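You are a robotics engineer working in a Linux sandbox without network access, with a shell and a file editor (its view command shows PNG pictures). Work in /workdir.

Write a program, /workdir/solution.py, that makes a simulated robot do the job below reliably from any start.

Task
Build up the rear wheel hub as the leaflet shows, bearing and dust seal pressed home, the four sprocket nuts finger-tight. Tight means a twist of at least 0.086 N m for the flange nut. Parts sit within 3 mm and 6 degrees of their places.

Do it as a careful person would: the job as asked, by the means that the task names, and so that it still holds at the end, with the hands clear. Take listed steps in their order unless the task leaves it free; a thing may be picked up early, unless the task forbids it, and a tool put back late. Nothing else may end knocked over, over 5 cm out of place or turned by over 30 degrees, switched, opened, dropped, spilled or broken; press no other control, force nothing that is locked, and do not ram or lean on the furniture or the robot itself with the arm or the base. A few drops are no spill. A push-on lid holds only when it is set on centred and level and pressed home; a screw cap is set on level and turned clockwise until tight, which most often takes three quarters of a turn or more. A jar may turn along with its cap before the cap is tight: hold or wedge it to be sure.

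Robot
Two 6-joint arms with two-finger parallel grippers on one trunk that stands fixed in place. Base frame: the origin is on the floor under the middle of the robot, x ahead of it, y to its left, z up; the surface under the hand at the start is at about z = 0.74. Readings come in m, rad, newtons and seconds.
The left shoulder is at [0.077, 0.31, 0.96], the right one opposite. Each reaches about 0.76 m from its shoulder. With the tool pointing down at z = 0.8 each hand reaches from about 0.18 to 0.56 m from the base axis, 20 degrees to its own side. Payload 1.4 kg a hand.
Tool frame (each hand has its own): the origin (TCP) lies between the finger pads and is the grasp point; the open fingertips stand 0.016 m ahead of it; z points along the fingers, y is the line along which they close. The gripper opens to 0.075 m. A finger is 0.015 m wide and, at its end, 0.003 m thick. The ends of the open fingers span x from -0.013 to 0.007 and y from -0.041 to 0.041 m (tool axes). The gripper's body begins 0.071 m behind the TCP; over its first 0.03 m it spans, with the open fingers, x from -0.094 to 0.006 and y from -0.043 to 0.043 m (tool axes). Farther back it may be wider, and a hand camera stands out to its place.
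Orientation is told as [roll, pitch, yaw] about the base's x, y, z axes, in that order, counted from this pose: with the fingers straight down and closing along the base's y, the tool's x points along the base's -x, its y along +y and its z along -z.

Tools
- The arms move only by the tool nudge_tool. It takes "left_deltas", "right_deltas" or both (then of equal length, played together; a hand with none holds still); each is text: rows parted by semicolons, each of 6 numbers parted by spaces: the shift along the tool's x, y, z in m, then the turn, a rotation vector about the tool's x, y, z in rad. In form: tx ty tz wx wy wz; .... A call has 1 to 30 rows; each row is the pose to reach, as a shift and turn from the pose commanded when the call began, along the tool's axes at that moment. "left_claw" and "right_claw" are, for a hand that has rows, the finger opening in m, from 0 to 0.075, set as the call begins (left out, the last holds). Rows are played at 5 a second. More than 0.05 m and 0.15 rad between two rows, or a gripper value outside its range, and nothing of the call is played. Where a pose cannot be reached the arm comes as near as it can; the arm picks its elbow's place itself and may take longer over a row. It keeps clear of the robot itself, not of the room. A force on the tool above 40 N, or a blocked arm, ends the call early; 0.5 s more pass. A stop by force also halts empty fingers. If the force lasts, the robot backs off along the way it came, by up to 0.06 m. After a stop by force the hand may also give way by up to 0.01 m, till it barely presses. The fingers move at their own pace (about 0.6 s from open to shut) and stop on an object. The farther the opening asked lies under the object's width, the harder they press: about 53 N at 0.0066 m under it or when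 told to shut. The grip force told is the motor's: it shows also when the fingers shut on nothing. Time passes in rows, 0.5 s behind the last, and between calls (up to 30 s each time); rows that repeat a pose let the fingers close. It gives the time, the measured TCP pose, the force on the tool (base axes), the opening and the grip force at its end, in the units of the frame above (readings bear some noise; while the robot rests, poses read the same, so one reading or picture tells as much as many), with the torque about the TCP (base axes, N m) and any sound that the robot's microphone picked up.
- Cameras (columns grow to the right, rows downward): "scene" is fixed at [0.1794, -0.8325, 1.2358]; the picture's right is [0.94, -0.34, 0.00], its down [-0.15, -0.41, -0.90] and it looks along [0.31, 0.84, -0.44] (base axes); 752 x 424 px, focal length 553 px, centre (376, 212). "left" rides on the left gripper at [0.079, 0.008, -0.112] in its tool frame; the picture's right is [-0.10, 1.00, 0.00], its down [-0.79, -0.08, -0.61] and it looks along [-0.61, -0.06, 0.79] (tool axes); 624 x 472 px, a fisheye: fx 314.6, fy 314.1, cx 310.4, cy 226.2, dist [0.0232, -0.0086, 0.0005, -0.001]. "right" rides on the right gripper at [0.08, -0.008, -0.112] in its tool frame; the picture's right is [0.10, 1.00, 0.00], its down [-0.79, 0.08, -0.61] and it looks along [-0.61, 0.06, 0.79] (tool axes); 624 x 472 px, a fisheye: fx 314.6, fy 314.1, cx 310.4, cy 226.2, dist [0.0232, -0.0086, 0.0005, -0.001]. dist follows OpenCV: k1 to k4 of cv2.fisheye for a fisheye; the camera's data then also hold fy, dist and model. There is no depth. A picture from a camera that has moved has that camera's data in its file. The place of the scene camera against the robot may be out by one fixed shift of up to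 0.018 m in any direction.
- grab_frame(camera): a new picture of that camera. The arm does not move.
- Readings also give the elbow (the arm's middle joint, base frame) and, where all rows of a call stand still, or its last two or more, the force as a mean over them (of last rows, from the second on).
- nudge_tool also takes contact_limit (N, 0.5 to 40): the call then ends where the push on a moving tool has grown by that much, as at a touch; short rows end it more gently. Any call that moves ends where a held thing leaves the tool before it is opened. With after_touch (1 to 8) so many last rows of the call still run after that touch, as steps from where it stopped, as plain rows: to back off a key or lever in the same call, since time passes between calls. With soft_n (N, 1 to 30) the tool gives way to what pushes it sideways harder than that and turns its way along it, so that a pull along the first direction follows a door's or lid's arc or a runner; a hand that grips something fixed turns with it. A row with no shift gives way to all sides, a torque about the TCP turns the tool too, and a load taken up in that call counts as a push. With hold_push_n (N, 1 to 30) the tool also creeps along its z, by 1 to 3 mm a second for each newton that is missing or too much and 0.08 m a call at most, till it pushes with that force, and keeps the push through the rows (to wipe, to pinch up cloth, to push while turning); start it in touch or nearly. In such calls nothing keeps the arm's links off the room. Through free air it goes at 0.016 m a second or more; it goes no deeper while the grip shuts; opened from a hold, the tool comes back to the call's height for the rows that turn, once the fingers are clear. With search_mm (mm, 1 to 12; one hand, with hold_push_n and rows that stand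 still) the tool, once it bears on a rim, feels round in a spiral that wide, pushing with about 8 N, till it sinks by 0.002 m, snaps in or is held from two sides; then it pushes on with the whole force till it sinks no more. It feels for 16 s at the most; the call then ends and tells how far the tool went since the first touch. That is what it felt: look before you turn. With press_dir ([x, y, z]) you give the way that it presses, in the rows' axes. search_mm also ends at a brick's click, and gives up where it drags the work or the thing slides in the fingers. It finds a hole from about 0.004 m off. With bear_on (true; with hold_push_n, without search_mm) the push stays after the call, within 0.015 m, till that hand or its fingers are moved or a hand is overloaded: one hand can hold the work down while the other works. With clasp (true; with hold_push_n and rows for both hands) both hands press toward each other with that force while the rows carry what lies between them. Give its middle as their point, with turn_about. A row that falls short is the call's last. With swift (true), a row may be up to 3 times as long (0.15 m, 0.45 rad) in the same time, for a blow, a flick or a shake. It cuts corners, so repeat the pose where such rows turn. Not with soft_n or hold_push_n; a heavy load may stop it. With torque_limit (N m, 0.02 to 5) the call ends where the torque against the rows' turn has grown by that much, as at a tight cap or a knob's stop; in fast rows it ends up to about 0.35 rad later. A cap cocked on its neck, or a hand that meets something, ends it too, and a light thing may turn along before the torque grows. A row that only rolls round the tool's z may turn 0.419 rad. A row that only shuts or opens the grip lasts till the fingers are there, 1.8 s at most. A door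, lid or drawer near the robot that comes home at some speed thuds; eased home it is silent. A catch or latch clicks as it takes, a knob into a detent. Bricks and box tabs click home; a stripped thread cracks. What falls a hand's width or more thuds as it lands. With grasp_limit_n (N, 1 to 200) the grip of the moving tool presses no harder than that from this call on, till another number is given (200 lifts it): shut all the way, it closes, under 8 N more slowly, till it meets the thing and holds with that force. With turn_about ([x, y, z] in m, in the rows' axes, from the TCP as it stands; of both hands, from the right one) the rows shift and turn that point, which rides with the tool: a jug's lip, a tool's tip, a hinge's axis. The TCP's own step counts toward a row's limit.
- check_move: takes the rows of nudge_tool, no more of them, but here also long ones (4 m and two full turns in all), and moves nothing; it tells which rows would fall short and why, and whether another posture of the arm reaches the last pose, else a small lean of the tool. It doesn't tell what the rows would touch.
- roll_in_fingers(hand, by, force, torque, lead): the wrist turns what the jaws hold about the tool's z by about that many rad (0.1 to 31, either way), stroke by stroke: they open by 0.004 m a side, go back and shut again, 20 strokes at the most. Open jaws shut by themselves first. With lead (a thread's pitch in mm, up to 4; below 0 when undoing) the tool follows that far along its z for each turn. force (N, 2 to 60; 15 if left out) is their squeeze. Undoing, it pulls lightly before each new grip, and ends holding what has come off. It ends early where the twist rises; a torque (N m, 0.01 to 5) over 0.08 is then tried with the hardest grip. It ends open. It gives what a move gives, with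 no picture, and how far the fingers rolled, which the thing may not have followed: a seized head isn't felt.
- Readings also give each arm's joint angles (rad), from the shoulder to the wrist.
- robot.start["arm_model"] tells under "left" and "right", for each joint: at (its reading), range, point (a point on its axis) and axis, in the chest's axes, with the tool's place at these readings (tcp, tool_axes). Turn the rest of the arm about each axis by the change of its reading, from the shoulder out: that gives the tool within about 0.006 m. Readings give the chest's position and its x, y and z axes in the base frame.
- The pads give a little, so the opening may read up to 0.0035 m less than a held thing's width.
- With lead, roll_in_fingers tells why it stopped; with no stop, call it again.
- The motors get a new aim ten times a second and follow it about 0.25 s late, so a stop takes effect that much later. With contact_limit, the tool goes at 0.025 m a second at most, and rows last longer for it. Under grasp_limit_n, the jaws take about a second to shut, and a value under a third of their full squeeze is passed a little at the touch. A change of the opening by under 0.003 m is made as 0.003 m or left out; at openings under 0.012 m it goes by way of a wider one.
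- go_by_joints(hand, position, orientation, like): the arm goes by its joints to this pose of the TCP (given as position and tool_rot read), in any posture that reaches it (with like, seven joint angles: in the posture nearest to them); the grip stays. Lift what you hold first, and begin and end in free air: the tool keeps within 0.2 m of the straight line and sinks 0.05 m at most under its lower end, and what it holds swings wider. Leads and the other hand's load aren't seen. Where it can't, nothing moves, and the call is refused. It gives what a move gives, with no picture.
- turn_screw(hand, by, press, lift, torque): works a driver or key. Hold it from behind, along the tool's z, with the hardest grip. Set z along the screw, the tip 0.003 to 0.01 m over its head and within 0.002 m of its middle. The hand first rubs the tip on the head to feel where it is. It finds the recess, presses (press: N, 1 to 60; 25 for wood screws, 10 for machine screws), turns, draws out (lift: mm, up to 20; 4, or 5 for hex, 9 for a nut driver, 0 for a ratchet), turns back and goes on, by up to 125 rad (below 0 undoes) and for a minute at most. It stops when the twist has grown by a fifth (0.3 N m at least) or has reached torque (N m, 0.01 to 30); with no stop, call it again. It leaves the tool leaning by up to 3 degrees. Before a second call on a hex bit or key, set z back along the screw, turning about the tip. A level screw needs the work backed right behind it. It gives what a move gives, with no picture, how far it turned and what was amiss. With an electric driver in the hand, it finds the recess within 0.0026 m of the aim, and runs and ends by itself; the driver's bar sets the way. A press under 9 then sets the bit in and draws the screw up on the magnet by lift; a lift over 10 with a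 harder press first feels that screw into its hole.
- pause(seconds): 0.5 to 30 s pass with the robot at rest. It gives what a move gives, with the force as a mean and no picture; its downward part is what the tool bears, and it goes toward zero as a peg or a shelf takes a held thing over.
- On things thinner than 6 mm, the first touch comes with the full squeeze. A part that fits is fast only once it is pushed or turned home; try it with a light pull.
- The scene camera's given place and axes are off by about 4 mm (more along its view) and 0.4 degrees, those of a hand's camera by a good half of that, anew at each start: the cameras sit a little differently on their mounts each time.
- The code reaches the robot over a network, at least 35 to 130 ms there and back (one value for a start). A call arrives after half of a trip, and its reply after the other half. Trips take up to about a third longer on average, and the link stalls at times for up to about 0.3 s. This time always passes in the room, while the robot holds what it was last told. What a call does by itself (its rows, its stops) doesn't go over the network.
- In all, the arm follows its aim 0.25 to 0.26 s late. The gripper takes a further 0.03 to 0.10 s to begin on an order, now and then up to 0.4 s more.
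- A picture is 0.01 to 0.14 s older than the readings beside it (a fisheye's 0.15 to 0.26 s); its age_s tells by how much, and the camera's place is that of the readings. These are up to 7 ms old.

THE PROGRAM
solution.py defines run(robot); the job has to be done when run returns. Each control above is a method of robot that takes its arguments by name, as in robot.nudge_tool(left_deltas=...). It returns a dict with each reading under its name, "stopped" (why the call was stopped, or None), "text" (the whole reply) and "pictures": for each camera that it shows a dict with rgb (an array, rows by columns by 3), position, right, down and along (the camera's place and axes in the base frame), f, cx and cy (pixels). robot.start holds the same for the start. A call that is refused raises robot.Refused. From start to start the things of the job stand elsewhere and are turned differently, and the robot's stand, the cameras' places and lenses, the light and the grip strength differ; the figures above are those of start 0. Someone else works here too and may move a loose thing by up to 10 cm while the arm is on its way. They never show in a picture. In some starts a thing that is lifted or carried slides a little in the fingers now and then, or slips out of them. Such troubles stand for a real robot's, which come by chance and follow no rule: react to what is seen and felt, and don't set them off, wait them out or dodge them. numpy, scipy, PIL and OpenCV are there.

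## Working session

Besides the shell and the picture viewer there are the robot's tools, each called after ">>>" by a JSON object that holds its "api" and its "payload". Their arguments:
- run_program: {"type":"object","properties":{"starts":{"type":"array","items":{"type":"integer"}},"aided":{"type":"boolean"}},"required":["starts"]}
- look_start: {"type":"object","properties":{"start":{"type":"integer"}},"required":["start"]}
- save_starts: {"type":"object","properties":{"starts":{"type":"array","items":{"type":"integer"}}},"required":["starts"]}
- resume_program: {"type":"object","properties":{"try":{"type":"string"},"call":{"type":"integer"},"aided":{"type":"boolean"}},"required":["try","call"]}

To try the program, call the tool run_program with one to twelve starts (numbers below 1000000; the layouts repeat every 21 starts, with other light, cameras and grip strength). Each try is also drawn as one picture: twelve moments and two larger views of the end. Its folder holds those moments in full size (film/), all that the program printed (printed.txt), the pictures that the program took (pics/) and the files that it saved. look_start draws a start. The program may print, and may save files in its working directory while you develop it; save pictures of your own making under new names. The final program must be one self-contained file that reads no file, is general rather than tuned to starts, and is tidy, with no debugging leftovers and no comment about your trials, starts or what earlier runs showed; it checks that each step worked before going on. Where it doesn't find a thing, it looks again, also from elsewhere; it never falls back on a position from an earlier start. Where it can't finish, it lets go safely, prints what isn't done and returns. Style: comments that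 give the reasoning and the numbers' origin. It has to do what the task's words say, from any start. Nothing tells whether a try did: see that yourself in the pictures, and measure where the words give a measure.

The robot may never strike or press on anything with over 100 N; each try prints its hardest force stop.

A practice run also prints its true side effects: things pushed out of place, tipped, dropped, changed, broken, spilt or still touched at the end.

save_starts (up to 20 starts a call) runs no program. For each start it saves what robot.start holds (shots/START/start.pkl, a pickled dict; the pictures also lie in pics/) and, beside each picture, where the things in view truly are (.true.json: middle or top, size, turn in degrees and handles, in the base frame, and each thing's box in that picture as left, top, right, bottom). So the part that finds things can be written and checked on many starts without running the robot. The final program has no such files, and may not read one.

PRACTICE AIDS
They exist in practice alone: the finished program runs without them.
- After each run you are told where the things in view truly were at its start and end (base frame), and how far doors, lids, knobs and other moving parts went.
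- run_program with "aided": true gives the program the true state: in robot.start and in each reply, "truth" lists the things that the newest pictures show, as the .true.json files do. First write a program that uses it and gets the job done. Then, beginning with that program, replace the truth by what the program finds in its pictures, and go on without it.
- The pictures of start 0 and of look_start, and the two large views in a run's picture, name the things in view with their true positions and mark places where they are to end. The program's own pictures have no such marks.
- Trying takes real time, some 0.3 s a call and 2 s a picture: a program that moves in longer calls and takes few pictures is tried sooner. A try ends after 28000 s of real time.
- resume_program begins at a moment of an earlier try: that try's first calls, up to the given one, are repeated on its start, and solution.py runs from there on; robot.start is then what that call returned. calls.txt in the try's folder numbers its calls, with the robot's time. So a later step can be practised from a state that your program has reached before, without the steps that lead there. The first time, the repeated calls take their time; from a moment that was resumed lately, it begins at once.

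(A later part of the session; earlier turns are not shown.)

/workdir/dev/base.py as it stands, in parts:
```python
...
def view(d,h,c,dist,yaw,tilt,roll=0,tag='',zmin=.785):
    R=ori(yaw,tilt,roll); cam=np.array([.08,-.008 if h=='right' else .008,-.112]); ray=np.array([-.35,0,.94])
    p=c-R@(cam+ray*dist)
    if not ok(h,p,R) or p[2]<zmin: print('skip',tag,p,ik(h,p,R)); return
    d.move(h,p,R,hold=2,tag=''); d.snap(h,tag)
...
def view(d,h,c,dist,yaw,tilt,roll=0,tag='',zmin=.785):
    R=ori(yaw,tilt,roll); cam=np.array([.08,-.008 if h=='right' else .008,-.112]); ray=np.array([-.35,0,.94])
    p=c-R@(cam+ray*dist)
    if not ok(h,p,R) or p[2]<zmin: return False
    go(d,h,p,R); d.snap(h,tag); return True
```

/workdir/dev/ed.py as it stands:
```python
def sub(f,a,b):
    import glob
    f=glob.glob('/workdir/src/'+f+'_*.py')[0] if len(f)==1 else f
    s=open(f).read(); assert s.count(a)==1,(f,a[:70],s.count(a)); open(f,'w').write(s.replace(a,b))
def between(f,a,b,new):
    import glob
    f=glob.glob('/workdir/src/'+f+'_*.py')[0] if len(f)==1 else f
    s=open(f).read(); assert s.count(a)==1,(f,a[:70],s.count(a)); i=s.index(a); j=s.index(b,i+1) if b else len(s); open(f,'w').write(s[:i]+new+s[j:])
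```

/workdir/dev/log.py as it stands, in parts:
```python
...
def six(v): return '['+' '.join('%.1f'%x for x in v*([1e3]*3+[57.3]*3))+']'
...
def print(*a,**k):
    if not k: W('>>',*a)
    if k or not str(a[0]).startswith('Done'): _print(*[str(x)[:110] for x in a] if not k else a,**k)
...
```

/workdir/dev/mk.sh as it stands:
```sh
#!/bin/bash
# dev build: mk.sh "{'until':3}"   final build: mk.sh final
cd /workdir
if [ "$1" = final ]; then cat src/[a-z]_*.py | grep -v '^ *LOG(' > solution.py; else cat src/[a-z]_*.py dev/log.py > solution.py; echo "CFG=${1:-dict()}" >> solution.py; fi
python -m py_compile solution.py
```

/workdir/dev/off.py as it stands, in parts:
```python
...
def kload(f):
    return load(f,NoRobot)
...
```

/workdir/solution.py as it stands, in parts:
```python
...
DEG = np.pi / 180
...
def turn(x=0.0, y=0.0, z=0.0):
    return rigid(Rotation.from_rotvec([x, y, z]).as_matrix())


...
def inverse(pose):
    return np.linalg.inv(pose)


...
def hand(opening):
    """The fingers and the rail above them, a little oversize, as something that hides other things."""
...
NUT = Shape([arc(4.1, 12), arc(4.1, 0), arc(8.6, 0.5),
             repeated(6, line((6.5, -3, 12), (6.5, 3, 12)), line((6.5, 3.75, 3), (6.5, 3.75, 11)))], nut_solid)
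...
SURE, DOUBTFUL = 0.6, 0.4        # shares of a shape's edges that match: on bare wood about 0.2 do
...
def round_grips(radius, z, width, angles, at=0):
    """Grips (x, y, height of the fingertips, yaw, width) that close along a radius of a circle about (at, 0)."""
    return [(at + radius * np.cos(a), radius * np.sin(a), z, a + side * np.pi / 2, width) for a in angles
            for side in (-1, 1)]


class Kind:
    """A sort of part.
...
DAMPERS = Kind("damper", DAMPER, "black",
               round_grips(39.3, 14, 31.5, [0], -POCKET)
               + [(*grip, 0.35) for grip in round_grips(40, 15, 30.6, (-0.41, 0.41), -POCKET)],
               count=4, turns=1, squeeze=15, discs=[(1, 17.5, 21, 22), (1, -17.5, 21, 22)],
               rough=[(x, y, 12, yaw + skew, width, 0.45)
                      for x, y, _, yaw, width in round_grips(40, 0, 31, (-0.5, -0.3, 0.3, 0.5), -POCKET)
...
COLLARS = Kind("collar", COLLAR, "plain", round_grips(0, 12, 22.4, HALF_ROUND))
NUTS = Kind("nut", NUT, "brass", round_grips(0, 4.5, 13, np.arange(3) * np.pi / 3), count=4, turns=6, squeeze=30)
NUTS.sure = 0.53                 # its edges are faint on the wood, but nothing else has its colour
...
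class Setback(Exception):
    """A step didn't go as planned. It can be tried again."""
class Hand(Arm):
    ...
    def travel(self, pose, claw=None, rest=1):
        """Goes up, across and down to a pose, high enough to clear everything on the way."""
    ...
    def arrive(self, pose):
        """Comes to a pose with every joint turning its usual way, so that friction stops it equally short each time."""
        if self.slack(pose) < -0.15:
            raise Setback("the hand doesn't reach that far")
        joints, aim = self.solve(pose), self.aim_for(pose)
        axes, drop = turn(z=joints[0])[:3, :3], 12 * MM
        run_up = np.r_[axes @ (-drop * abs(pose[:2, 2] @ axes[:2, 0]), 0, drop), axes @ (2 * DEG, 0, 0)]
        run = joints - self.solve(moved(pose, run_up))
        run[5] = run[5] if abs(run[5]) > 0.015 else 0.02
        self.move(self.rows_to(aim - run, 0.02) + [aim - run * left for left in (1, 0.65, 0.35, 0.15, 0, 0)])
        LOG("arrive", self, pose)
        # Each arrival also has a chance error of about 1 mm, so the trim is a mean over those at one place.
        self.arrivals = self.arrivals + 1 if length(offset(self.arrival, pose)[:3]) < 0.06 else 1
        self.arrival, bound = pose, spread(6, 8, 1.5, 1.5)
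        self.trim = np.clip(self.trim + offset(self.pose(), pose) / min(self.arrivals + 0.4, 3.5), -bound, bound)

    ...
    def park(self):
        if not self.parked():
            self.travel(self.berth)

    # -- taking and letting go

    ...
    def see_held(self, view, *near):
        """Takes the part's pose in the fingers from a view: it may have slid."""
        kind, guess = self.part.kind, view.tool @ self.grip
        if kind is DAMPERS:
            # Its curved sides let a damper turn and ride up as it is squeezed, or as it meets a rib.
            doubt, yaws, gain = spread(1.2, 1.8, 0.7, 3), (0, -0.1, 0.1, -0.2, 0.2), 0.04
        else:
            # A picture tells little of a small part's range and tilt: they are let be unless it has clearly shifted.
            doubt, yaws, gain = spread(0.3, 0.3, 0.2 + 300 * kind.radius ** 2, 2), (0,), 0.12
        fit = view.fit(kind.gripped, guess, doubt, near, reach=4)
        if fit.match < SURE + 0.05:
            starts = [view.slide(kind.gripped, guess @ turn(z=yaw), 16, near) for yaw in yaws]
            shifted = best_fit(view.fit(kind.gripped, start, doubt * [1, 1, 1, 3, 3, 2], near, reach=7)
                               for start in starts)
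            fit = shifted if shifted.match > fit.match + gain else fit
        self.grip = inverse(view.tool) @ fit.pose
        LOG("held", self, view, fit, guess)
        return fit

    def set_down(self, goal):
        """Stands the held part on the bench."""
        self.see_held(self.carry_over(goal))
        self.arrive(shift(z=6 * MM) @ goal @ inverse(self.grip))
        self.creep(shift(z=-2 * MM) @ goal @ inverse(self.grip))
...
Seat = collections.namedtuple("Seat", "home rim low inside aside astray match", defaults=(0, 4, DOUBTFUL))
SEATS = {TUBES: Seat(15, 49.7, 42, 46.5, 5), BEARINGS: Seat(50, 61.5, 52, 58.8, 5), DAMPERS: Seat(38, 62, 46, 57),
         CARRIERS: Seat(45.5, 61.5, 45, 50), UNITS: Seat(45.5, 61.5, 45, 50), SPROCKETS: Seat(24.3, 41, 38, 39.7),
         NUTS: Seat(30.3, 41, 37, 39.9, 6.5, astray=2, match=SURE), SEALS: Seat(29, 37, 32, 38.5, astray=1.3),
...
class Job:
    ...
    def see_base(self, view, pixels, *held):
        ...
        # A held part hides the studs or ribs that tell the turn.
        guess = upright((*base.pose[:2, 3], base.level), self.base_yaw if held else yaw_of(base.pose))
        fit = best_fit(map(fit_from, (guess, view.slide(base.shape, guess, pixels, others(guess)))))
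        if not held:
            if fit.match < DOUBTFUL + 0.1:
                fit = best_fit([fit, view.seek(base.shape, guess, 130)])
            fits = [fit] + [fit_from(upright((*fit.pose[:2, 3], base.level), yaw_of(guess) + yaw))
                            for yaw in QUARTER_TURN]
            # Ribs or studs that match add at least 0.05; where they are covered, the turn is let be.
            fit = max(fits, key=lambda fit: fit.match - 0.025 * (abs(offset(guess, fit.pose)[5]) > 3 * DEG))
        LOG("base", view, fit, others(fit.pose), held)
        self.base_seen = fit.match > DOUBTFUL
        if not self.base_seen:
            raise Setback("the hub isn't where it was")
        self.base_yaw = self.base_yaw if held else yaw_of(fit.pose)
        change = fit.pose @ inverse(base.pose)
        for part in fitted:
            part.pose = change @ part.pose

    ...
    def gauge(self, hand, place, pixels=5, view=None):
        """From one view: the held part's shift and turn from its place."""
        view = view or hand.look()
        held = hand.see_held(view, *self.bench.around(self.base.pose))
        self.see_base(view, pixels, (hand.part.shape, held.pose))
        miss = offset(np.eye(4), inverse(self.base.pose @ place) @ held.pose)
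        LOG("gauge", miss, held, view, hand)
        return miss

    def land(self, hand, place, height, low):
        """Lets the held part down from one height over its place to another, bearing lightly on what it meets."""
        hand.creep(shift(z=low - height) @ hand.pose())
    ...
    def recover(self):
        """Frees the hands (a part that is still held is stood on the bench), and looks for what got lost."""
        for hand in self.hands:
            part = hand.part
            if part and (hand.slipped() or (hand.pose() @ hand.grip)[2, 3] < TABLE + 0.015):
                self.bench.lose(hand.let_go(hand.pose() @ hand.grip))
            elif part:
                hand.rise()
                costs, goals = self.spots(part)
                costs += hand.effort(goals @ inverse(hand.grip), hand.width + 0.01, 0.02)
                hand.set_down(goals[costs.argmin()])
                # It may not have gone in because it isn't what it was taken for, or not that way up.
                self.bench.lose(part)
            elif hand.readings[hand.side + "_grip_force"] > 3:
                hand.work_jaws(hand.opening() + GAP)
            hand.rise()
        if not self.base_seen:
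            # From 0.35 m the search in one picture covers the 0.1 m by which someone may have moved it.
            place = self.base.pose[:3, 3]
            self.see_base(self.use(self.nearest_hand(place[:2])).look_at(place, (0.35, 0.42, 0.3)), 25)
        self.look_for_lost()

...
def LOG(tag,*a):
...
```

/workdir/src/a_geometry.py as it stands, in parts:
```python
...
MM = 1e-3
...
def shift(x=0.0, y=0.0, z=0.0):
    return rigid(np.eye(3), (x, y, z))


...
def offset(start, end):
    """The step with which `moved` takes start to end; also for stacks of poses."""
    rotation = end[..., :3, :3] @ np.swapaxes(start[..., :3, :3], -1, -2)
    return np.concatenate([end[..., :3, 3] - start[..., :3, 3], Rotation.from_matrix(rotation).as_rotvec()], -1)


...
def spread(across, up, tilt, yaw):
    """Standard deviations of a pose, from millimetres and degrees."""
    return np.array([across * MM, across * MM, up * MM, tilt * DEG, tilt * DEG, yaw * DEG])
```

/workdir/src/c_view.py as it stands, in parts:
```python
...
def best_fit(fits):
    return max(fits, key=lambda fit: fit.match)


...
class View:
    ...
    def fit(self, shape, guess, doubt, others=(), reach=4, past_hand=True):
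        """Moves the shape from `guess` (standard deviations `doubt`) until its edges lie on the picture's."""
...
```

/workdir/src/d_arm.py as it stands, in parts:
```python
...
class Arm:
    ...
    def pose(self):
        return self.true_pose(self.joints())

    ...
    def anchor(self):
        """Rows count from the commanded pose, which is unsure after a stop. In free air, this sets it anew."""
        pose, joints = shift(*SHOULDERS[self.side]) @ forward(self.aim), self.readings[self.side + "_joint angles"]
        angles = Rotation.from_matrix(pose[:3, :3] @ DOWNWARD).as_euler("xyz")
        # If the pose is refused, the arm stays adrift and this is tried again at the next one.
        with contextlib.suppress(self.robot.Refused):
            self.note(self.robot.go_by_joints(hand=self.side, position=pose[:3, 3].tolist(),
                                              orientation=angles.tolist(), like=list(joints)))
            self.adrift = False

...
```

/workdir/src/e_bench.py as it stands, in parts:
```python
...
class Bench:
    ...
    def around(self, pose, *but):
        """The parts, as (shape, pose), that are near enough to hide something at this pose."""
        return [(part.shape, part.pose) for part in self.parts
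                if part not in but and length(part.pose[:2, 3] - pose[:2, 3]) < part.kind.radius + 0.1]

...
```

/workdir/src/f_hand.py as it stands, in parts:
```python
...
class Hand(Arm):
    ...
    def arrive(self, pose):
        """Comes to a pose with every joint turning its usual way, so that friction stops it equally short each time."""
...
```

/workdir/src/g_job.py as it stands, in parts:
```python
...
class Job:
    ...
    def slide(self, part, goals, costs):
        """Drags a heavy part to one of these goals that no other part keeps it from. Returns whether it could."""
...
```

```bash
cd /workdir; cat dev/off.py; ls runs/064_start187/k | sed -n 1,200p | tr '\n' ' ' | cut -c1-900; grep -h "held m" runs/0{53,56,60,64}_*/log.txt | wc -l
```

```text
import sys,glob,pickle,time; sys.path.insert(0,'/workdir/dev')
exec(''.join(open(f).read() for f in sorted(glob.glob('/workdir/src/[a-z]_*.py'))))
np.set_printoptions(precision=4,suppress=True,linewidth=200)
class FakeArm:
    def __init__(s,cam,tool,side): s.cam,s.tool,s.side=cam,tool,side
    def true_pose(s,q): return s.tool
    def mount(s): return inverse(s.tool)@s.cam
def mkview(l,raw=False):
    cam,tool=l['raw'] if raw else (l['camera'],l['tool'])
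    return View(dict(rgb=l['rgb'],f=l['focal'][0],fy=l['focal'][1],cx=l['centre'][0],cy=l['centre'][1],dist=l['bend'][:4][::-1]),FakeArm(cam,tool,l['side']),None,l['opening'])
def sheet(ims,cols,name='/workdir/v/m.png',size=None):
    if size: ims=[cv2.resize(i,(size,size*i.shape[0]//i.shape[1]),interpolation=cv2.INTER_AREA) for i in ims]
    while len(ims)%cols: ims.append(ims[0]*0)
    cv2.imwrite(name,np.vstack([np.hstack(ims[i:i+cols]) for i in range(0,len(ims),cols)]))
SURV=[0,1,2,3,4,5,6,7,8,9,13,19]
def surv(i): return pickle.load(open(f'/workdir/runs/028_start{i}/survey.pkl','rb'))
def truth_pose(t):
    T=upright((*t['centre'][:2],t['foot_top_z'][0]),t['yaw']*DEG)
    return T
_x=open('/workdir/dev/xlib.py').read(); exec(_x[_x.index('def draw('):_x.index('def look_pose')])
import json
def loadpic(f):
    p={k:(np.array(v) if isinstance(v,list) else v) for k,v in json.load(open(f[:-4]+'.json')).items()}; p['rgb']=cv2.imread(f)[...,::-1].copy(); return p
def alltruth(i):
    out=[]
    for f in glob.glob(f'/workdir/shots/{i}/pics/*.true.json'):
        for t in json.load(open(f))['things']:
            if not any(t['name']==o['name'] and t['centre']==o['centre'] for o in out): out.append(t)
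    return out
def rawarms(i):
    class FR: start=pickle.load(open(f'/workdir/shots/{i}/start.pkl','rb'))
    return {h:Arm(FR,h,dict(FR.start),lambda s:None) for h in SHOULDERS}
def rawview(arms,f,opening=.05):
    a=arms[f[:-4].split('_')[-1]]; p=loadpic(f); return View(p,a,a.joints(camera_pose(p)@inverse(a.given_mount)),opening)
def LOG(*a): pass
_x=open('/workdir/dev/log.py').read(); exec(_x[_x.index('import pickle'):_x.index('def LOG')]); 
class NoRobot:
    class Refused(Exception): pass
def kload(f):
    return load(f,NoRobot)
def ckjob(run,n):
    "the job at the last checkpoint before call n"
    best=None
    for l in open(f'/workdir/runs/{run}/log.txt'):
        if 'CHECKPOINT' in l and (best is None or int(l.split()[0][1:])<=n): best=int(l.split()[-1])
    return kload(f'/workdir/runs/{run}/ck{best:02d}.pkl')['job']
def pview(run,n,opening,job=None):
    "picture n of a run as a calibrated View"
    job=job or ckjob(run,n); f=picfile(run,n)
    return rawview({h.side:h for h in job.hands},f,opening)
def picfile(run,n):
    calls=[int(l.split()[0]) for l in open(f'/workdir/runs/{run}/calls.txt') if 'grab_frame' in l]
    pics=sorted((f for f in glob.glob(f'/workdir/runs/{run}/pics/*.png') if not os.path.basename(f).startswith('000_')),key=lambda f:int(os.path.basename(f).split('_')[0]))
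    return pics[calls.index(n)]
0080_base.pkl 0095_base.pkl 0095_gauge.pkl 0109_identify322.pkl 0140_identify319.pkl 0150_gauge.pkl 0152_gauge.pkl 0155_gauge.pkl 0157_gauge.pkl 0160_gauge.pkl 0165_height.pkl 0181_gauge.pkl 0183_gauge.pkl 0186_gauge.pkl 0188_gauge.pkl 0190_gauge.pkl 0192_gauge.pkl 0194_gauge.pkl 0197_gauge.pkl 0203_height.pkl 0218_height.pkl 0237_gauge.pkl 0239_gauge.pkl 0241_gauge.pkl 0244_gauge.pkl 0277_gauge.pkl 0279_gauge.pkl 0281_gauge.pkl 0283_gauge.pkl 0286_gauge.pkl 0341_gauge.pkl 0343_gauge.pkl 0345_gauge.pkl 0347_gauge.pkl 0349_gauge.pkl 0351_gauge.pkl 0354_gauge.pkl 0399_identify249.pkl 0440_gauge.pkl 0442_gauge.pkl 0444_gauge.pkl 0446_gauge.pkl 0448_gauge.pkl 0451_gauge.pkl 0486_gauge.pkl 0488_gauge.pkl 0490_gauge.pkl 0492_gauge.pkl 0494_gauge.pkl 0496_gauge.pkl 0498_gauge.pkl 0500_gauge.pkl 0503_gauge.pkl 0505_gauge.pkl 0507_gauge.pkl 0509_gauge.pkl 0511_gauge.pkl 0513_gauge.pkl 0515_gauge.
589
```

```bash
cd /workdir; cat > /tmp/h1.py <<'E'
exec(open('/workdir/dev/off.py').read())
import re
rows=[]
for f in sorted(glob.glob('/workdir/runs/05[36]_*/log.txt')+glob.glob('/workdir/runs/06[04]_*/log.txt')):
    for l in open(f):
        m=re.match(r'#(\d+) t\d+ gauge \[.*?\] m (\S+) \S+ w(\S+) TRUE-est \[(.*?)\] h(\d+)',l)
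        if m and float(m[3])>44 and float(m[2])<.65: rows.append((f[:-8],int(m[1]),float(m[2]),np.array(m[4].split(),float),int(m[5])))
print(len(rows))
last=None
for run,n,m,err,h in rows:
    if last and last[0]==run and n-last[1]<12: continue
    last=run,n
    S=kload(f'{run}/k/{n:04d}_gauge.pkl'); view=S['view']; kind=S['held'].kind; guess=S['fit'].pose
    b=Bench(); b.parts=S['parts']; near=b.around(S['base'].pose)
    doubt=spread(0.3, 0.3, 0.2 + 300 * kind.radius ** 2, 2)
    out=[]
    for drop in (0,4,8,12):
        st=view.slide(kind.gripped,shift(z=-drop*MM)@guess,16,near)
        ft=view.fit(kind.gripped,st,doubt*[3,3,6,3,3,2],near,reach=7); out.append(ft)
    bf=best_fit(out)
    print(run[14:],n,kind.name,'m %.2f'%m,err,'h',h,'|',' '.join('%.2f'%o.match for o in out),six(offset(guess,bf.pose)))
E
python /tmp/h1.py
```

```text
87
053_start68 529 sprocket m 0.31 [ -0.7   0.2 -11.8] h 26 | 0.84 0.81 0.75 0.54 [-1.2 -0.7 -1.6 -2.5 3.7 0.5]
053_start72 459 carrier m 0.44 [-0.6 -0.6 -4.5] h 42 | 0.45 0.68 0.59 0.43 [-0.3 0.1 -3.7 -0.5 2.2 0.1]
053_start72 472 carrier m 0.48 [ 0.1 -1.1 -8. ] h 50 | 0.55 0.66 0.58 0.41 [0.5 -1.3 -3.4 -2.2 1.1 1.3]
060_start145 454 sprocket m 0.62 [ 1.3  0.4 -7. ] h 18 | 0.71 0.70 0.65 0.48 [0.5 0.3 -0.8 0.1 -0.0 -0.0]
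060_start149 488 sprocket m 0.39 [ 0.2 -0.4 -2.7] h 11 | 0.39 0.37 0.34 0.20 [0.1 -0.1 -0.3 0.1 -0.1 -0.1]
060_start149 501 sprocket m 0.38 [ 0.5 -0.5 -0.9] h 7 | 0.39 0.37 0.34 0.32 [0.3 -0.2 -0.4 -0.1 -0.1 -0.1]
060_start149 514 sprocket m 0.38 [ 0.5 -0.5 -1.9] h 9 | 0.39 0.37 0.34 0.31 [0.2 -0.2 -0.4 -0.0 -0.2 0.1]
060_start149 527 sprocket m 0.39 [-0.9  0.7 -0.7] h 10 | 0.38 0.36 0.34 0.31 [0.1 -0.1 -0.2 0.0 -0.1 0.3]
060_start152 471 carrier m 0.52 [-0.9  0.7 -1.2] h 43 | 0.75 0.66 0.35 0.33 [-0.6 0.0 0.9 -0.1 0.2 -0.0]
060_start162 458 carrier m 0.64 [ 0.3  0.  -0.6] h 42 | 0.65 0.60 0.46 0.32 [0.0 -0.0 -0.1 -0.0 0.0 -0.0]
060_start162 513 sprocket m 0.64 [ 0.8 -0.  -0.1] h 6 | 0.65 0.61 0.52 0.40 [0.1 -0.0 -0.1 -0.1 -0.1 -0.0]
060_start164 464 sprocket m 0.46 [ 1.4  0.8 -5.9] h 15 | 0.73 0.74 0.69 0.49 [1.0 0.7 -1.9 0.1 -0.1 0.0]
060_start164 479 sprocket m 0.55 [ 0.5  1.6 -1.4] h 7 | 0.57 0.51 0.47 0.41 [0.3 0.2 -0.4 0.0 -0.0 0.0]
064_start181 538 carrier m 0.51 [-0.9 -0.4  0.2] h 43 | 0.68 0.49 0.35 0.31 [-1.4 -0.7 1.4 -0.4 0.7 0.2]
064_start186 432 sprocket m 0.33 [ 0.1 -0.4 -8.7] h 14 | 0.38 0.75 0.68 0.53 [-0.2 0.1 -4.2 4.0 0.7 -0.8]
064_start187 486 carrier m 0.30 [-1.5 -0.3 -6.7] h 42 | 0.49 0.64 0.63 0.55 [-0.3 -0.1 -5.8 -0.1 1.3 0.6]
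064_start187 498 carrier m 0.40 [  0.5   0.5 -10.3] h 47 | 0.40 0.70 0.71 0.62 [-0.9 0.4 -7.5 0.8 2.4 0.8]
064_start187 511 carrier m 0.41 [ -1.1  -0.1 -11.7] h 48 | 0.44 0.68 0.72 0.56 [-0.9 0.2 -7.7 0.5 1.8 2.4]
064_start187 524 carrier m 0.38 [-1.1  0.3 -9.7] h 43 | 0.36 0.66 0.66 0.59 [0.3 0.4 -8.1 0.8 -0.1 2.6]
064_start187 537 carrier m 0.37 [ -1.1   1.3 -11.9] h 49 | 0.39 0.67 0.62 0.58 [-1.1 1.9 -6.9 3.9 2.0 2.0]
064_start187 550 carrier m 0.39 [ -1.3   1.5 -16.8] h 59 | 0.42 0.44 0.69 0.53 [-1.1 3.6 -7.3 6.3 2.8 1.9]
```

```bash
cd /workdir; grep -H "base m 0\.[0-4]" runs/0{45,53,56,60,64}_*/log.txt | sed 's/runs.//; s/.log.txt//' | awk '{print}' | cut -c1-100 | sort -k5 | awk 'NR<=60' ; grep -H "base m 0\.[0-4]" runs/0{45,53,56,60,64}_*/log.txt | wc -l
```

```text
045_start42:#97 t219   base m 0.33 [38.4 -18.7 -0.3 -1.2 -0.5 0.5]
064_start189:#115 t250   base m 0.33 [39.2 -21.8 -0.7 -6.0 -8.8 0.8]
056_start132:#278 t470   base m 0.36 [10.5 -55.2 -16.8 -8.6 -1.4 -12.6]
053_start78:#80 t191   base m 0.38 [-57.8 -13.3 -0.3 -1.9 12.7 -2.7]
064_start187:#80 t197   base m 0.41 [-30.0 -65.0 4.1 -15.0 9.6 -2.1]
064_start187:#95 t221   base m 0.41 [12.9 19.7 -16.3 20.8 -11.4 1.7]
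053_start80:#339 t566   base m 0.46 [14.1 -36.1 -0.6 -3.1 -3.1 -14.2]
060_start152:#1042 t2199   base m 0.48 [0.1 -0.1 0.3 -0.2 0.2 0.1]
056_start132:#1016 t2107   base m 0.49 [-0.1 0.2 -0.3 -0.0 0.1 -0.1]
064_start186:#1095 t2294   base m 0.49 [-0.7 -0.9 0.7 -0.5 0.4 -0.3]
060_start152:#971 t2083   base m 0.49 [-1.0 0.5 1.1 -0.2 0.2 -0.7]
060_start152:#1049 t2208   base m 0.49 [0.0 0.1 -0.5 -0.1 0.2 -0.1]
12
```

```bash
cd /workdir; grep -n -A48 "fetch seal" runs/064_start178/log.txt | cut -d- -f2- | cut -c1-130 | grep -v miss | head -50; grep -B6 -A3 -i "stop" runs/064_start169/log.txt | cut -c1-200 | head -30
```

```text
> [372.6 -31.2]
#1650 t3569 grip w10.3 m 0.73 off [2.4 2.2 -0.6 0.6 -0.7 0.3]
#1654 t3578 gauge [0.8 -0.6 47.6 0.3 0.1 -0.2] m 0.72 0.69 w9.9 TRUE-est [-0.6 1.0 0.4] h9
#1656 t3580 gauge [1.5 0.2 42.3 0.1 -0.3 -0.0] m 0.79 0.73 w9.9 TRUE-est [-0.6 0.5 0.7] h9
#1658 t3583 gauge [3.1 0.6 45.2 0.4 -0.5 0.1] m 0.80 0.72 w9.9 TRUE-est [-1.2 0.7 0.8] h9
#1660 t3585 gauge [1.6 0.0 41.9 -0.1 0.1 -0.1] m 0.81 0.72 w9.9 TRUE-est [-0.6 0.7 1.1] h9
#1662 t3588 gauge [1.5 1.1 42.4 0.1 0.0 0.2] m 0.81 0.72 w9.9 TRUE-est [-0.9 0.7 0.6] h9
#1664 t3590 gauge [0.2 1.4 39.7 0.2 0.3 0.1] m 0.80 0.69 w9.9 TRUE-est [-0.7 0.9 0.3] h10
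#1666 t3593 gauge [2.3 0.7 43.9 -0.1 -0.4 -0.1] m 0.79 0.72 w9.9 TRUE-est [-0.6 1.4 1.1] h9
#1668 t3595 gauge [2.3 0.0 44.3 -0.1 -0.2 -0.1] m 0.81 0.73 w9.9 TRUE-est [-1.3 1.0 0.7] h9
#1670 t3598 gauge [1.9 0.3 42.8 -0.0 0.0 0.1] m 0.81 0.71 w9.9 TRUE-est [-1.0 0.6 0.2] h10
#1673 t3601 gauge [2.0 0.6 35.6 0.1 0.7 0.2] m 0.84 0.71 w9.9 TRUE-est [-1.1 1.4 0.4] h10
#1675 t3604 gauge [2.6 1.3 42.0 0.2 -0.0 0.2] m 0.82 0.71 w9.9 TRUE-est [-0.8 1.0 1.0] h9
#1677 t3606 gauge [1.8 0.5 40.2 -0.4 0.3 0.2] m 0.83 0.71 w9.9 TRUE-est [-0.8 0.6 0.8] h9
#1679 t3609 gauge [1.8 0.6 41.6 -0.1 0.3 -0.1] m 0.81 0.73 w9.9 TRUE-est [-0.8 1.4 0.4] h10
#1681 t3611 gauge [2.9 1.5 43.6 -0.0 0.0 -0.0] m 0.84 0.72 w9.9 TRUE-est [-1.2 1.0 0.4] h9
#1683 t3614 gauge [0.5 0.4 40.1 -0.1 0.4 -0.1] m 0.86 0.74 w9.9 TRUE-est [-0.5 1.1 0.9] h9
#1686 t3617 gauge [1.8 0.9 35.4 0.2 0.4 -0.1] m 0.82 0.70 w9.9 TRUE-est [-0.8 1.2 0.6] h10
#1688 t3620 gauge [2.6 1.6 40.8 0.3 0.0 -0.0] m 0.84 0.73 w9.9 TRUE-est [-0.3 1.0 0.2] h10
#1690 t3622 gauge [1.8 1.8 42.7 -0.0 0.3 -0.1] m 0.80 0.71 w9.9 TRUE-est [-0.5 0.6 0.3] h10
#1692 t3625 gauge [0.6 1.3 41.9 0.4 0.2 0.0] m 0.84 0.73 w9.9 TRUE-est [-0.3 0.7 1.1] h9
#1694 t3627 gauge [2.1 0.7 46.5 -0.1 -0.2 0.2] m 0.83 0.74 w9.9 TRUE-est [-0.5 0.8 0.5] h9
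#1696 t3630 gauge [-0.3 0.3 39.0 0.1 0.1 -0.2] m 0.86 0.72 w9.9 TRUE-est [-1.1 1.3 0.0] h10
#1699 t3633 gauge [1.4 0.1 35.3 0.3 0.3 -0.3] m 0.86 0.72 w9.9 TRUE-est [-0.5 1.0 0.7] h10
#1701 t3636 gauge [2.3 1.1 42.0 0.1 -0.2 -0.1] m 0.84 0.72 w9.9 TRUE-est [-1.0 1.0 1.0] h9
#1703 t3638 gauge [2.2 0.9 44.8 -0.1 0.0 0.3] m 0.78 0.73 w9.9 TRUE-est [-0.8 1.2 0.2] h10
#1705 t3641 gauge [1.4 0.8 42.2 0.1 -0.4 0.1] m 0.82 0.73 w9.9 TRUE-est [-1.1 0.9 0.8] h9
#1707 t3643 gauge [1.8 -0.2 43.5 0.0 0.2 0.0] m 0.80 0.75 w9.9 TRUE-est [-1.1 1.1 0.5] h9
#1709 t3646 gauge [1.8 0.4 41.0 -0.1 0.2 -0.1] m 0.83 0.74 w9.9 TRUE-est [-0.3 1.5 1.0] h9
#1711 t3648 gauge [1.8 1.2 41.6 0.1 0.1 0.3] m 0.80 0.71 w9.5 TRUE-est [-0.6 0.7 0.4] h10
#1713 t3651 gauge [0.6 1.4 41.4 0.1 0.4 0.1] m 0.75 0.71 w9.5 TRUE-est [-0.5 1.1 0.6] h10
#1716 t3654 gauge [4.6 1.1 35.4 0.3 0.3 -0.0] m 0.77 0.71 w9.5 TRUE-est [-1.1 0.8 0.6] h10
#1718 t3657 gauge [1.4 1.5 41.3 0.2 0.0 0.1] m 0.79 0.71 w9.5 TRUE-est [-0.5 1.0 0.7] h9
#1720 t3660 gauge [1.8 -0.2 42.9 -0.3 -0.0 0.1] m 0.78 0.74 w9.5 TRUE-est [-1.2 0.8 1.1] h9
#1722 t3662 gauge [1.2 0.3 42.0 0.3 -0.1 -0.2] m 0.79 0.73 w9.5 TRUE-est [-0.8 1.1 1.0] h9
#1724 t3665 gauge [1.6 -0.1 44.7 -0.0 -0.2 0.0] m 0.76 0.73 w9.5 TRUE-est [-1.1 0.7 0.3] h9
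#1726 t3667 gauge [1.9 0.5 42.6 -0.1 -0.1 -0.0] m 0.75 0.72 w9.5 TRUE-est [-0.4 1.1 0.4] h9
#1728 t3670 gauge [1.0 1.5 40.7 0.1 0.1 0.2] m 0.77 0.70 w9.5 TRUE-est [-1.1 0.9 0.3] h10
#1730 t3672 gauge [1.5 0.6 42.7 -0.1 0.1 0.1] m 0.78 0.73 w9.5 TRUE-est [-1.1 0.9 1.3] h9
#1733 t3676 gauge [2.1 0.4 36.5 -0.1 0.8 -0.3] m 0.78 0.73 w9.5 TRUE-est [-0.5 1.3 0.5] h10
#1735 t3678 gauge [3.1 1.6 43.2 0.0 -0.2 -0.1] m 0.79 0.73 w9.5 TRUE-est [-1.2 1.3 0.8] h9
#1737 t3681 gauge [1.9 -0.7 41.7 -0.4 0.1 -0.1] m 0.82 0.74 w9.5 TRUE-est [-0.3 1.1 0.3] h9
#1739 t3684 gauge [0.7 1.3 40.3 0.3 0.1 0.2] m 0.84 0.74 w9.5 TRUE-est [-0.9 0.8 0.7] h9
#1741 t3686 gauge [2.2 0.2 43.7 -0.2 0.0 -0.1] m 0.82 0.75 w9.5 TRUE-est [-0.9 1.4 0.3] h10
#1743 t3689 gauge [0.9 1.7 40.4 0.0 0.3 0.0] m 0.84 0.73 w9.5 TRUE-est [-1.1 0.5 0.6] h9
#1745 t3691 gauge [1.2 0.5 41.4 -0.0 0.1 -0.2] m 0.78 0.74 w9.5 TRUE-est [-1.1 0.7 0.6] h9
-
> [374.2 -30.5]
#1769 t3732 sight seal m 0.67 moved [0.0 2.0 2.2 0.0 0.0 -0.1] z 2.2
#1779 t3744 grip w10.3 m 0.69 off [3.1 2.3 -0.5 0.2 -0.6 0.1]
#529 t935 stroke 15 0.001625 [0.2 0.3 -0.0 -0.5 0.4 -0.2]
#530 t935 height nut 1.9 tilt 1.1 m 0.82 TRUE-est [0.0 1.0 -0.7] h12
#532 t948 stroke 16 0.00145 [-0.7 -0.2 -0.5 -0.6 0.4 -0.4]
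#534 t958 stroke 17 0.001033 [0.6 0.8 0.3 -0.4 0.5 -0.2]
#536 t968 stroke 18 0.0006163 [-0.9 -0.6 -0.1 -0.4 0.4 -0.3]
#537 t968 height nut 0.9 tilt 1.3 m 0.79 TRUE-est [-0.3 0.1 -0.9] h12
#538 t971   said: stopped in row 6 (right hand): the torque grew by the amount asked; the commanded pose is now the measured one
#539 t972 lag 0.025 0.0156 0.09
#540 t973 lag 0.05 0.02866 0.09
#541 t974 lag 0.075 0.03043 0.14
--
#622 t1190 stroke 15 0.002347 [-0.8 0.3 0.3 -0.7 0.7 -0.3]
#623 t1190 height nut 2.1 tilt 1.8 m 0.82 TRUE-est [-0.6 0.1 0.2] h12
#625 t1203 stroke 16 0.001727 [-0.6 -1.5 -0.4 -0.6 0.7 -0.3]
#627 t1213 stroke 17 0.00131 [-0.5 0.3 -0.1 -0.5 0.5 -0.5]
#629 t1223 stroke 18 0.0008934 [0.9 -1.0 1.1 -0.3 0.5 -0.4]
#630 t1223 height nut 0.7 tilt 2.3 m 0.84 TRUE-est [-1.1 -0.9 0.3] h12
#631 t1227   said: stopped in row 6 (right hand): the torque grew by the amount asked; the commanded pose is now the measured one
#632 t1228 lag 0.025 0.01626 0.06
#633 t1229 lag 0.05 0.01701 0.05
#634 t1230 lag 0.075 0.01892 0.15
--
#706 t1416 stroke 12 0.003232 [0.6 0.1 0.3 -0.4 0.6 -0.4]
#707 t1416 height nut 3.2 tilt 1.0 m 0.80 TRUE-est [0.5 0.9 1.3] h12
#709 t1429 stroke 13 0.002794 [1.7 1.9 0.4 -0.1 0.3 -0.2]
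#711 t1438 stroke 14 0.002377 [-1.3 -0.7 -0.6 -0.5 0.6 -0.2]
#713 t1448 stroke 15 0.001961 [-0.3 -0.1 -1.1 -0.2 0.4 -0.3]
#714 t1448 height nut 1.9 tilt 1.2 m 0.84 TRUE-est [1.1 0.7 0.3] h12
#715 t1452   said: stopped in row 8 (right hand): the force on the tool passed its limit at 40 N (the readings are from after the stop); the commanded pose is now the measured one
#716 t1453 lag 0.025 0.01021 0.06
```

```bash
cd /workdir; awk '$1>=1652 && $1<=1745' runs/064_start178/arrive.txt | awk '{printf "%s n%s pos %.0f %.0f %.0f miss %.1f %.1f %.1f trim %.1f %.1f %.1f\n",$1,$4,$5*1e3,$6*1e3,$7*1e3,$8*1e3,$9*1e3,$10*1e3,$14*1e3,$15*1e3,$16*1e3}' | head -32; grep "fetch seal" runs/064_start178/log.txt
```

```text
1653 n5 pos 372 -17 863 miss -1.6 0.6 8.9 trim -6.0 -2.0 -4.1
1655 n1 pos 373 -17 849 miss -1.1 0.2 0.2 trim -6.0 -1.5 2.2
1657 n2 pos 373 -16 848 miss -2.4 0.9 -2.5 trim -6.0 -1.4 2.3
1659 n3 pos 373 -17 848 miss -1.3 0.2 0.5 trim -6.0 -1.2 1.6
1661 n4 pos 373 -16 848 miss -1.4 -0.3 -0.4 trim -6.0 -1.1 1.7
1663 n5 pos 373 -16 848 miss -0.6 -1.2 2.7 trim -6.0 -1.2 1.6
1665 n6 pos 373 -16 848 miss -1.8 0.3 -1.6 trim -6.0 -1.5 2.4
1667 n7 pos 373 -17 848 miss -2.1 0.5 -1.7 trim -6.0 -1.4 1.9
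1669 n8 pos 374 -17 848 miss -1.5 0.3 -0.3 trim -6.0 -1.3 1.4
1674 n9 pos 374 -16 848 miss -1.4 0.8 -0.4 trim -6.0 -1.2 1.3
1676 n10 pos 373 -17 849 miss -1.7 0.1 2.5 trim -6.0 -1.0 1.2
1678 n11 pos 373 -17 849 miss -1.9 0.1 0.5 trim -6.0 -0.9 1.9
1680 n12 pos 373 -17 849 miss -2.5 0.0 -1.0 trim -6.0 -0.9 2.1
1682 n13 pos 373 -17 848 miss -0.8 -0.3 2.0 trim -6.0 -0.9 1.8
1687 n14 pos 374 -16 848 miss -2.1 0.5 1.0 trim -6.0 -1.0 2.3
1689 n15 pos 374 -17 849 miss -1.7 -0.9 -0.2 trim -6.0 -0.8 2.6
1691 n16 pos 373 -17 849 miss -0.7 -1.0 0.4 trim -6.0 -1.1 2.6
1693 n17 pos 373 -17 849 miss -2.0 0.6 -3.8 trim -6.0 -1.4 2.7
1695 n18 pos 373 -17 848 miss -0.2 -0.7 2.9 trim -6.0 -1.2 1.6
1700 n19 pos 371 -15 848 miss -1.9 0.4 -0.2 trim -6.0 -1.4 2.4
1702 n20 pos 371 -16 848 miss -1.8 0.3 -2.3 trim -6.0 -1.3 2.3
1704 n21 pos 371 -16 848 miss -1.0 -0.3 -0.1 trim -6.0 -1.2 1.7
1706 n22 pos 371 -16 849 miss -1.8 0.5 -0.9 trim -6.0 -1.3 1.6
1708 n23 pos 371 -16 848 miss -1.6 0.2 1.2 trim -6.0 -1.2 1.4
1710 n24 pos 371 -16 849 miss -1.6 -0.2 0.2 trim -6.0 -1.1 1.7
1712 n25 pos 371 -16 849 miss -1.0 -1.0 1.1 trim -6.0 -1.2 1.8
1717 n26 pos 373 -14 848 miss -0.8 0.1 0.3 trim -6.0 -1.5 2.1
1719 n27 pos 372 -14 849 miss -1.5 0.9 -0.7 trim -6.0 -1.4 2.2
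1721 n28 pos 372 -15 849 miss -0.9 0.2 0.3 trim -6.0 -1.2 2.0
1723 n29 pos 372 -15 849 miss -1.5 0.6 -2.1 trim -6.0 -1.1 2.1
1725 n30 pos 372 -15 848 miss -1.6 0.2 -0.3 trim -6.0 -1.0 1.5
1727 n31 pos 372 -14 848 miss -1.1 -1.6 1.7 trim -6.0 -0.9 1.4
#1632 t3537 fetch seal left lean 0.00 cost 0.36 [518.8 341.5] -> [372.6 -31.2]
#1762 t3717 fetch seal left lean 0.00 cost 0.36 [490.1 361.5] -> [374.2 -30.5]
```

```bash
cd /workdir; python - <<'E'
import glob,numpy as np
for f in sorted(glob.glob('runs/06[04]_*/arrive.txt')):
    A=np.loadtxt(f); T=A[:,13:19]; sat=abs(T)>=np.array([6e-3,6e-3,8e-3,.0261,.0261,.0261])-1e-5
    print(f[5:17],len(A),sat.sum(0),np.round(np.percentile(abs(T[:,:3]),90,axis=0)*1e3,1))
E
```

```text
060_start145 176 [0 0 0 0 0 0] [1.  0.9 3.1]
060_start149 116 [0 0 0 0 0 0] [1.4 0.7 3.6]
060_start151 171 [0 0 0 0 0 0] [1.  1.1 3.7]
060_start152 169 [0 0 0 0 0 0] [1.  0.7 3.4]
060_start154 143 [0 0 0 0 0 0] [1.2 0.6 3.3]
060_start155 175 [0 0 0 0 0 0] [2.  1.2 3.2]
060_start156 149 [0 0 0 0 0 0] [1.1 0.6 5.1]
060_start157 142 [0 0 0 0 0 0] [0.8 1.1 3.3]
060_start158 189 [0 0 0 0 0 0] [0.9 1.1 3.3]
060_start159 143 [0 0 0 0 0 0] [1.  1.6 3.5]
060_start162 157 [0 0 0 0 0 0] [1.1 0.9 3.3]
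060_start164 158 [0 0 0 0 0 0] [1.4 0.8 3.1]
064_start169 135 [0 0 0 0 0 0] [2.  0.6 3.2]
064_start170 191 [0 0 0 0 0 0] [1.2 1.  3.2]
064_start171 200 [0 0 1 0 0 0] [2.9 3.5 7.1]
064_start174 196 [0 0 0 0 0 0] [1.3 1.5 3.3]
064_start176 100 [0 0 0 0 0 0] [1.1 0.8 3.5]
064_start178 263 [91  0  0  0  0  0] [6.  1.8 3.6]
064_start181 162 [0 0 0 0 0 0] [0.7 0.8 3.9]
064_start182 158 [0 0 0 0 0 0] [1.4 1.  3.1]
064_start184 137 [0 0 0 0 0 0] [1.1 0.9 3.1]
064_start186 176 [0 0 0 0 0 0] [1.2 0.9 3.6]
064_start187 207 [0 0 2 0 0 0] [1.4 2.5 3.8]
064_start189 162 [0 0 0 0 0 0] [1.1 0.9 3.6]
```

```bash
cd /workdir; awk '$2==1' runs/064_start178/arrive.txt | awk '{printf "%s n%s pos %.0f %.0f %.0f miss %.1f %.1f %.1f trim %.1f %.1f %.1f\n",$1,$4,$5*1e3,$6*1e3,$7*1e3,$8*1e3,$9*1e3,$10*1e3,$14*1e3,$15*1e3,$16*1e3}' | awk 'NR%6==0' | head -40; grep -c . runs/064_start178/log.txt; grep "said\|REFUSED" runs/064_start178/log.txt | grep -v "torque grew" | cut -c1-220 | head -20
```

```text
142 n1 pos 433 113 827 miss -5.9 -0.5 1.3 trim 1.2 -0.4 -2.3
158 n1 pos 383 -35 836 miss -0.6 1.3 -3.2 trim -4.4 -1.5 1.6
242 n3 pos 379 4 843 miss 1.7 -0.3 2.9 trim -5.4 -0.9 -3.0
276 n6 pos 360 323 819 miss 1.0 -0.7 -1.7 trim -4.8 -0.6 -0.8
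292 n2 pos 340 -35 835 miss -0.2 -0.6 1.9 trim -4.4 -0.4 -2.1
329 n4 pos 416 -38 845 miss 0.3 0.4 0.7 trim -5.1 -1.8 -3.5
364 n6 pos 659 262 817 miss -0.1 -0.5 -2.8 trim -4.5 -1.0 -0.9
388 n1 pos 461 438 821 miss -1.4 -0.1 -1.6 trim -2.4 -0.6 -2.8
404 n3 pos 376 -71 836 miss 0.5 -0.1 0.9 trim -5.7 -1.2 -1.5
1487 n1 pos 417 213 809 miss -2.1 -3.9 1.6 trim -6.0 1.1 -3.6
1503 n6 pos 382 252 862 miss -0.6 1.4 -0.9 trim -6.0 -2.2 -2.4
1521 n5 pos 380 258 763 miss -3.5 0.5 0.2 trim -6.0 -2.0 -3.8
1641 n1 pos 516 357 773 miss -1.8 -0.2 -1.8 trim -5.8 -1.6 -1.1
1657 n2 pos 373 -16 848 miss -2.4 0.9 -2.5 trim -6.0 -1.4 2.3
1669 n8 pos 374 -17 848 miss -1.5 0.3 -0.3 trim -6.0 -1.3 1.4
1687 n14 pos 374 -16 848 miss -2.1 0.5 1.0 trim -6.0 -1.0 2.3
1702 n20 pos 371 -16 848 miss -1.8 0.3 -2.3 trim -6.0 -1.3 2.3
1717 n26 pos 373 -14 848 miss -0.8 0.1 0.3 trim -6.0 -1.5 2.1
1729 n32 pos 372 -14 848 miss -1.2 0.3 -0.5 trim -6.0 -1.4 1.9
1744 n38 pos 372 -17 849 miss -1.3 -0.0 0.9 trim -6.0 -1.2 2.0
1774 n4 pos 488 380 761 miss -1.1 -0.1 -2.9 trim -6.0 -2.6 -4.5
1790 n4 pos 372 -17 849 miss -1.5 0.8 -0.1 trim -6.0 -1.9 2.1
1811 n10 pos 370 -15 848 miss -0.1 -0.4 2.5 trim -6.0 -1.5 3.3
1826 n16 pos 371 -15 848 miss -1.0 -0.1 0.1 trim -6.0 -0.8 2.9
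1841 n22 pos 371 -17 848 miss -0.7 -0.4 0.1 trim -6.0 -0.9 2.0
1889 n1 pos 372 -26 858 miss -0.8 1.1 -1.0 trim -5.9 -1.4 3.9
802
#87 t189   said: stopped in row 5 (right hand): the held thing left the tool; the commanded pose is now the measured one
#218 t382   said: heard: snap
#1859 t3856   said: heard: snap
```

```bash
cd /workdir; for r in 064_start171 064_start187; do for s in 0 1; do echo $r $s; awk -v s=$s '$2==s' runs/$r/arrive.txt | awk 'NR%7==0{printf "%s:(%.0f %.0f %.0f) ",$1,$14*1e3,$15*1e3,$16*1e3}'; echo; done; grep -n go_by runs/$r/calls.txt | cut -c1-50 | tr '\n' ';'; echo; grep "said" runs/$r/log.txt | grep -v "torque grew\|heard" | cut -c1-220; done; grep -n go_by runs/064_start178/calls.txt | cut -c1-200; head -5 runs/064_start178/calls.txt | cut -c1-200
```

```text
064_start171 0
80:(-0 -0 -3) 150:(0 0 -1) 185:(-0 -0 -3) 226:(1 1 -2) 251:(0 1 -2) 312:(-1 1 -3) 336:(-0 1 -3) 395:(-0 1 -4) 460:(-0 0 -3) 488:(-0 0 -3) 517:(0 1 -2) 542:(-0 -0 -5) 574:(-0 -0 -3) 606:(-1 -0 -3) 690:(1 1 -2) 779:(-0 0 -3) 810:(-0 0 -2) 942:(-0 1 -2) 1048:(-1 0 -2) 1128:(0 0 -2) 1149:(-0 -0 -2) 
064_start171 1
120:(-2 3 -5) 299:(-1 3 -6) 427:(-2 3 -7) 868:(-1 3 -6) 899:(-3 4 -8) 1029:(-3 2 -4) 1107:(-4 3 -7) 
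1:1 0.8 s go_by_joints;2:2 1.6 s go_by_joints;72:72 163.8 s go_by_joints;674:674 1193.2 s go_by_joints;765:765 1452.2 s go_by_joints;860:860 1717.1 s go_by_joints;1011:1011 2092.1 s go_by_joints;
#70 t161   said: stopped in row 6 (right hand): the held thing left the tool; the commanded pose is now the measured one
064_start187 0
120:(-0 -0 -2) 477:(-2 1 -1) 495:(1 1 -4) 512:(0 1 -4) 532:(0 2 -3) 549:(2 3 -4) 566:(2 1 -5) 594:(0 2 -1) 640:(-0 2 -1) 671:(-1 2 -1) 748:(0 0 -2) 833:(0 1 -2) 922:(-0 -0 -2) 999:(0 0 -2) 1064:(-2 -0 -5) 
064_start187 1
101:(0 0 -1) 170:(1 -1 -0) 191:(1 -0 -2) 240:(0 1 -3) 280:(1 0 -3) 317:(1 0 -3) 342:(1 0 -4) 379:(-0 -0 -3) 406:(-1 0 -3) 431:(-0 1 -2) 459:(1 0 -2) 1042:(1 2 -1) 1093:(-0 4 -3) 1119:(-1 3 -1) 
1:1 0.8 s go_by_joints;2:2 1.6 s go_by_joints;396:396 700.6 s go_by_joints;720:720 1327.8 s go_by_joints;811:811 1606.3 s go_by_joints;900:900 1891.1 s go_by_joints;992:992 2174.6 s go_by_joints;
#392 t695   said: stopped in row 1 (left hand): the held thing left the tool; the commanded pose is now the measured one
1:1 0.8 s go_by_joints
2:2 1.6 s go_by_joints
90:90 192.3 s go_by_joints
579:579 1069.3 s go_by_joints
673:673 1335.5 s go_by_joints
784:784 1648.3 s go_by_joints
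1628:1628 3531.4 s go_by_joints
1 0.8 s go_by_joints
2 1.6 s go_by_joints
3 4.2 s nudge_tool
4 6.5 s nudge_tool
5 6.6 s grab_frame
```

```bash
cd /workdir; cp -r src src_ctx16; python - <<'E'
exec(open('dev/ed.py').read())
sub('g','SPROCKETS: Seat(24.3, 41, 38, 39.7)','SPROCKETS: Seat(24.3, 41, 38, 40.2)')
sub('g','''                hand.set_down(goals[costs.argmin()])
''','''                # If no free place is within reach, it goes back to where it was taken from.
                hand.set_down(goals[costs.argmin()] if np.isfinite(costs).any() else part.pose)
''')
sub('e','''NUTS = Kind("nut", NUT, "brass", round_grips(0, 4.5, 13,''','''# A nut is taken by the upper half of its flats, well clear of the flange.
NUTS = Kind("nut", NUT, "brass", round_grips(0, 6.5, 13,''')
sub('g','''        LOG("gauge", miss, held, view, hand)
''','''        LOG("gauge", miss, held, view, hand)
        # A nut that meets its stud off centre may pivot between the fingertips.
        if hand.part.kind is NUTS and held.match < DOUBTFUL + 0.05:
            raise Setback("the nut has turned in the fingers")
''')
sub('g','''            # Ribs or studs that match add at least 0.05; where they are covered, the turn is let be.
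            fit = max(fits, key=lambda fit: fit.match - 0.025 * (abs(offset(guess, fit.pose)[5]) > 3 * DEG))
''','''            # Ribs or studs that match add at least 0.05; where they are covered, the turn is let be.
            # A fit that tilts is a chance match.
            fit = max(fits, key=lambda fit: fit.match - 0.025 * (abs(offset(guess, fit.pose)[5]) > 3 * DEG)
                      - (fit.pose[2, 2] < np.cos(5 * DEG)))
''')
between('f','''        if kind is DAMPERS:
            # Its curved''','''        self.grip = inverse(view.tool) @ fit.pose
        LOG("held"''','''        # A picture tells little of a small part's range and tilt: they are let be unless it has clearly shifted.
        doubt, gain = spread(0.3, 0.3, 0.2 + 300 * kind.radius ** 2, 2), 0.12
        guesses, wider = [guess], (1, 1, 1, 3, 3, 2)
        if kind is DAMPERS:
            # Its curved sides let a damper turn and ride up as it is squeezed, or as it meets a rib.
            doubt, gain = spread(1.2, 1.8, 0.7, 3), 0.04
            guesses = [guess @ turn(z=yaw) for yaw in (0, -0.1, 0.1, -0.2, 0.2)]
        elif kind.weight > 1:
            # A heavy part may slide down, which is mostly away from the camera.
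            guesses, wider = [shift(z=-drop * MM) @ guess for drop in (0, 4, 8, 12)], (3, 3, 6, 3, 3, 2)
        fit = view.fit(kind.gripped, guess, doubt, near, reach=4)
        if fit.match < SURE + 0.05:
            shifted = best_fit(view.fit(kind.gripped, view.slide(kind.gripped, start, 16, near), doubt * wider, near, 7)
                               for start in guesses)
            fit = shifted if shifted.match > fit.match + gain else fit
''')
sub('f','spread(6, 8, 1.5, 1.5)','spread(9, 10, 1.5, 1.5)')
sub('f','''            self.travel(self.berth)
''','''            self.travel(self.berth)
            self.anchor()
''')
sub('d','''"""Rows count from the commanded pose, which is unsure after a stop. In free air, this sets it anew."""''','''"""Rows count from the commanded pose, which is unsure after a stop or long moves. This sets it, in free air."""''')
E
dev/mk.sh final; python dev/lint.py; awk 'length>120' solution.py; sed -n '/def anchor/,/self.adrift = False/p' src/d_arm.py
```

```text
unused globals ['_']
unused defs []
unused attrs set()
long [] lines 2280
    def anchor(self):
        """Rows count from the commanded pose, which is unsure after a stop or long moves. This sets it, in free air."""
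        pose, joints = shift(*SHOULDERS[self.side]) @ forward(self.aim), self.readings[self.side + "_joint angles"]
        angles = Rotation.from_matrix(pose[:3, :3] @ DOWNWARD).as_euler("xyz")
        # If the pose is refused, the arm stays adrift and this is tried again at the next one.
        with contextlib.suppress(self.robot.Refused):
            self.note(self.robot.go_by_joints(hand=self.side, position=pose[:3, 3].tolist(),
                                              orientation=angles.tolist(), like=list(joints)))
            self.adrift = False
```

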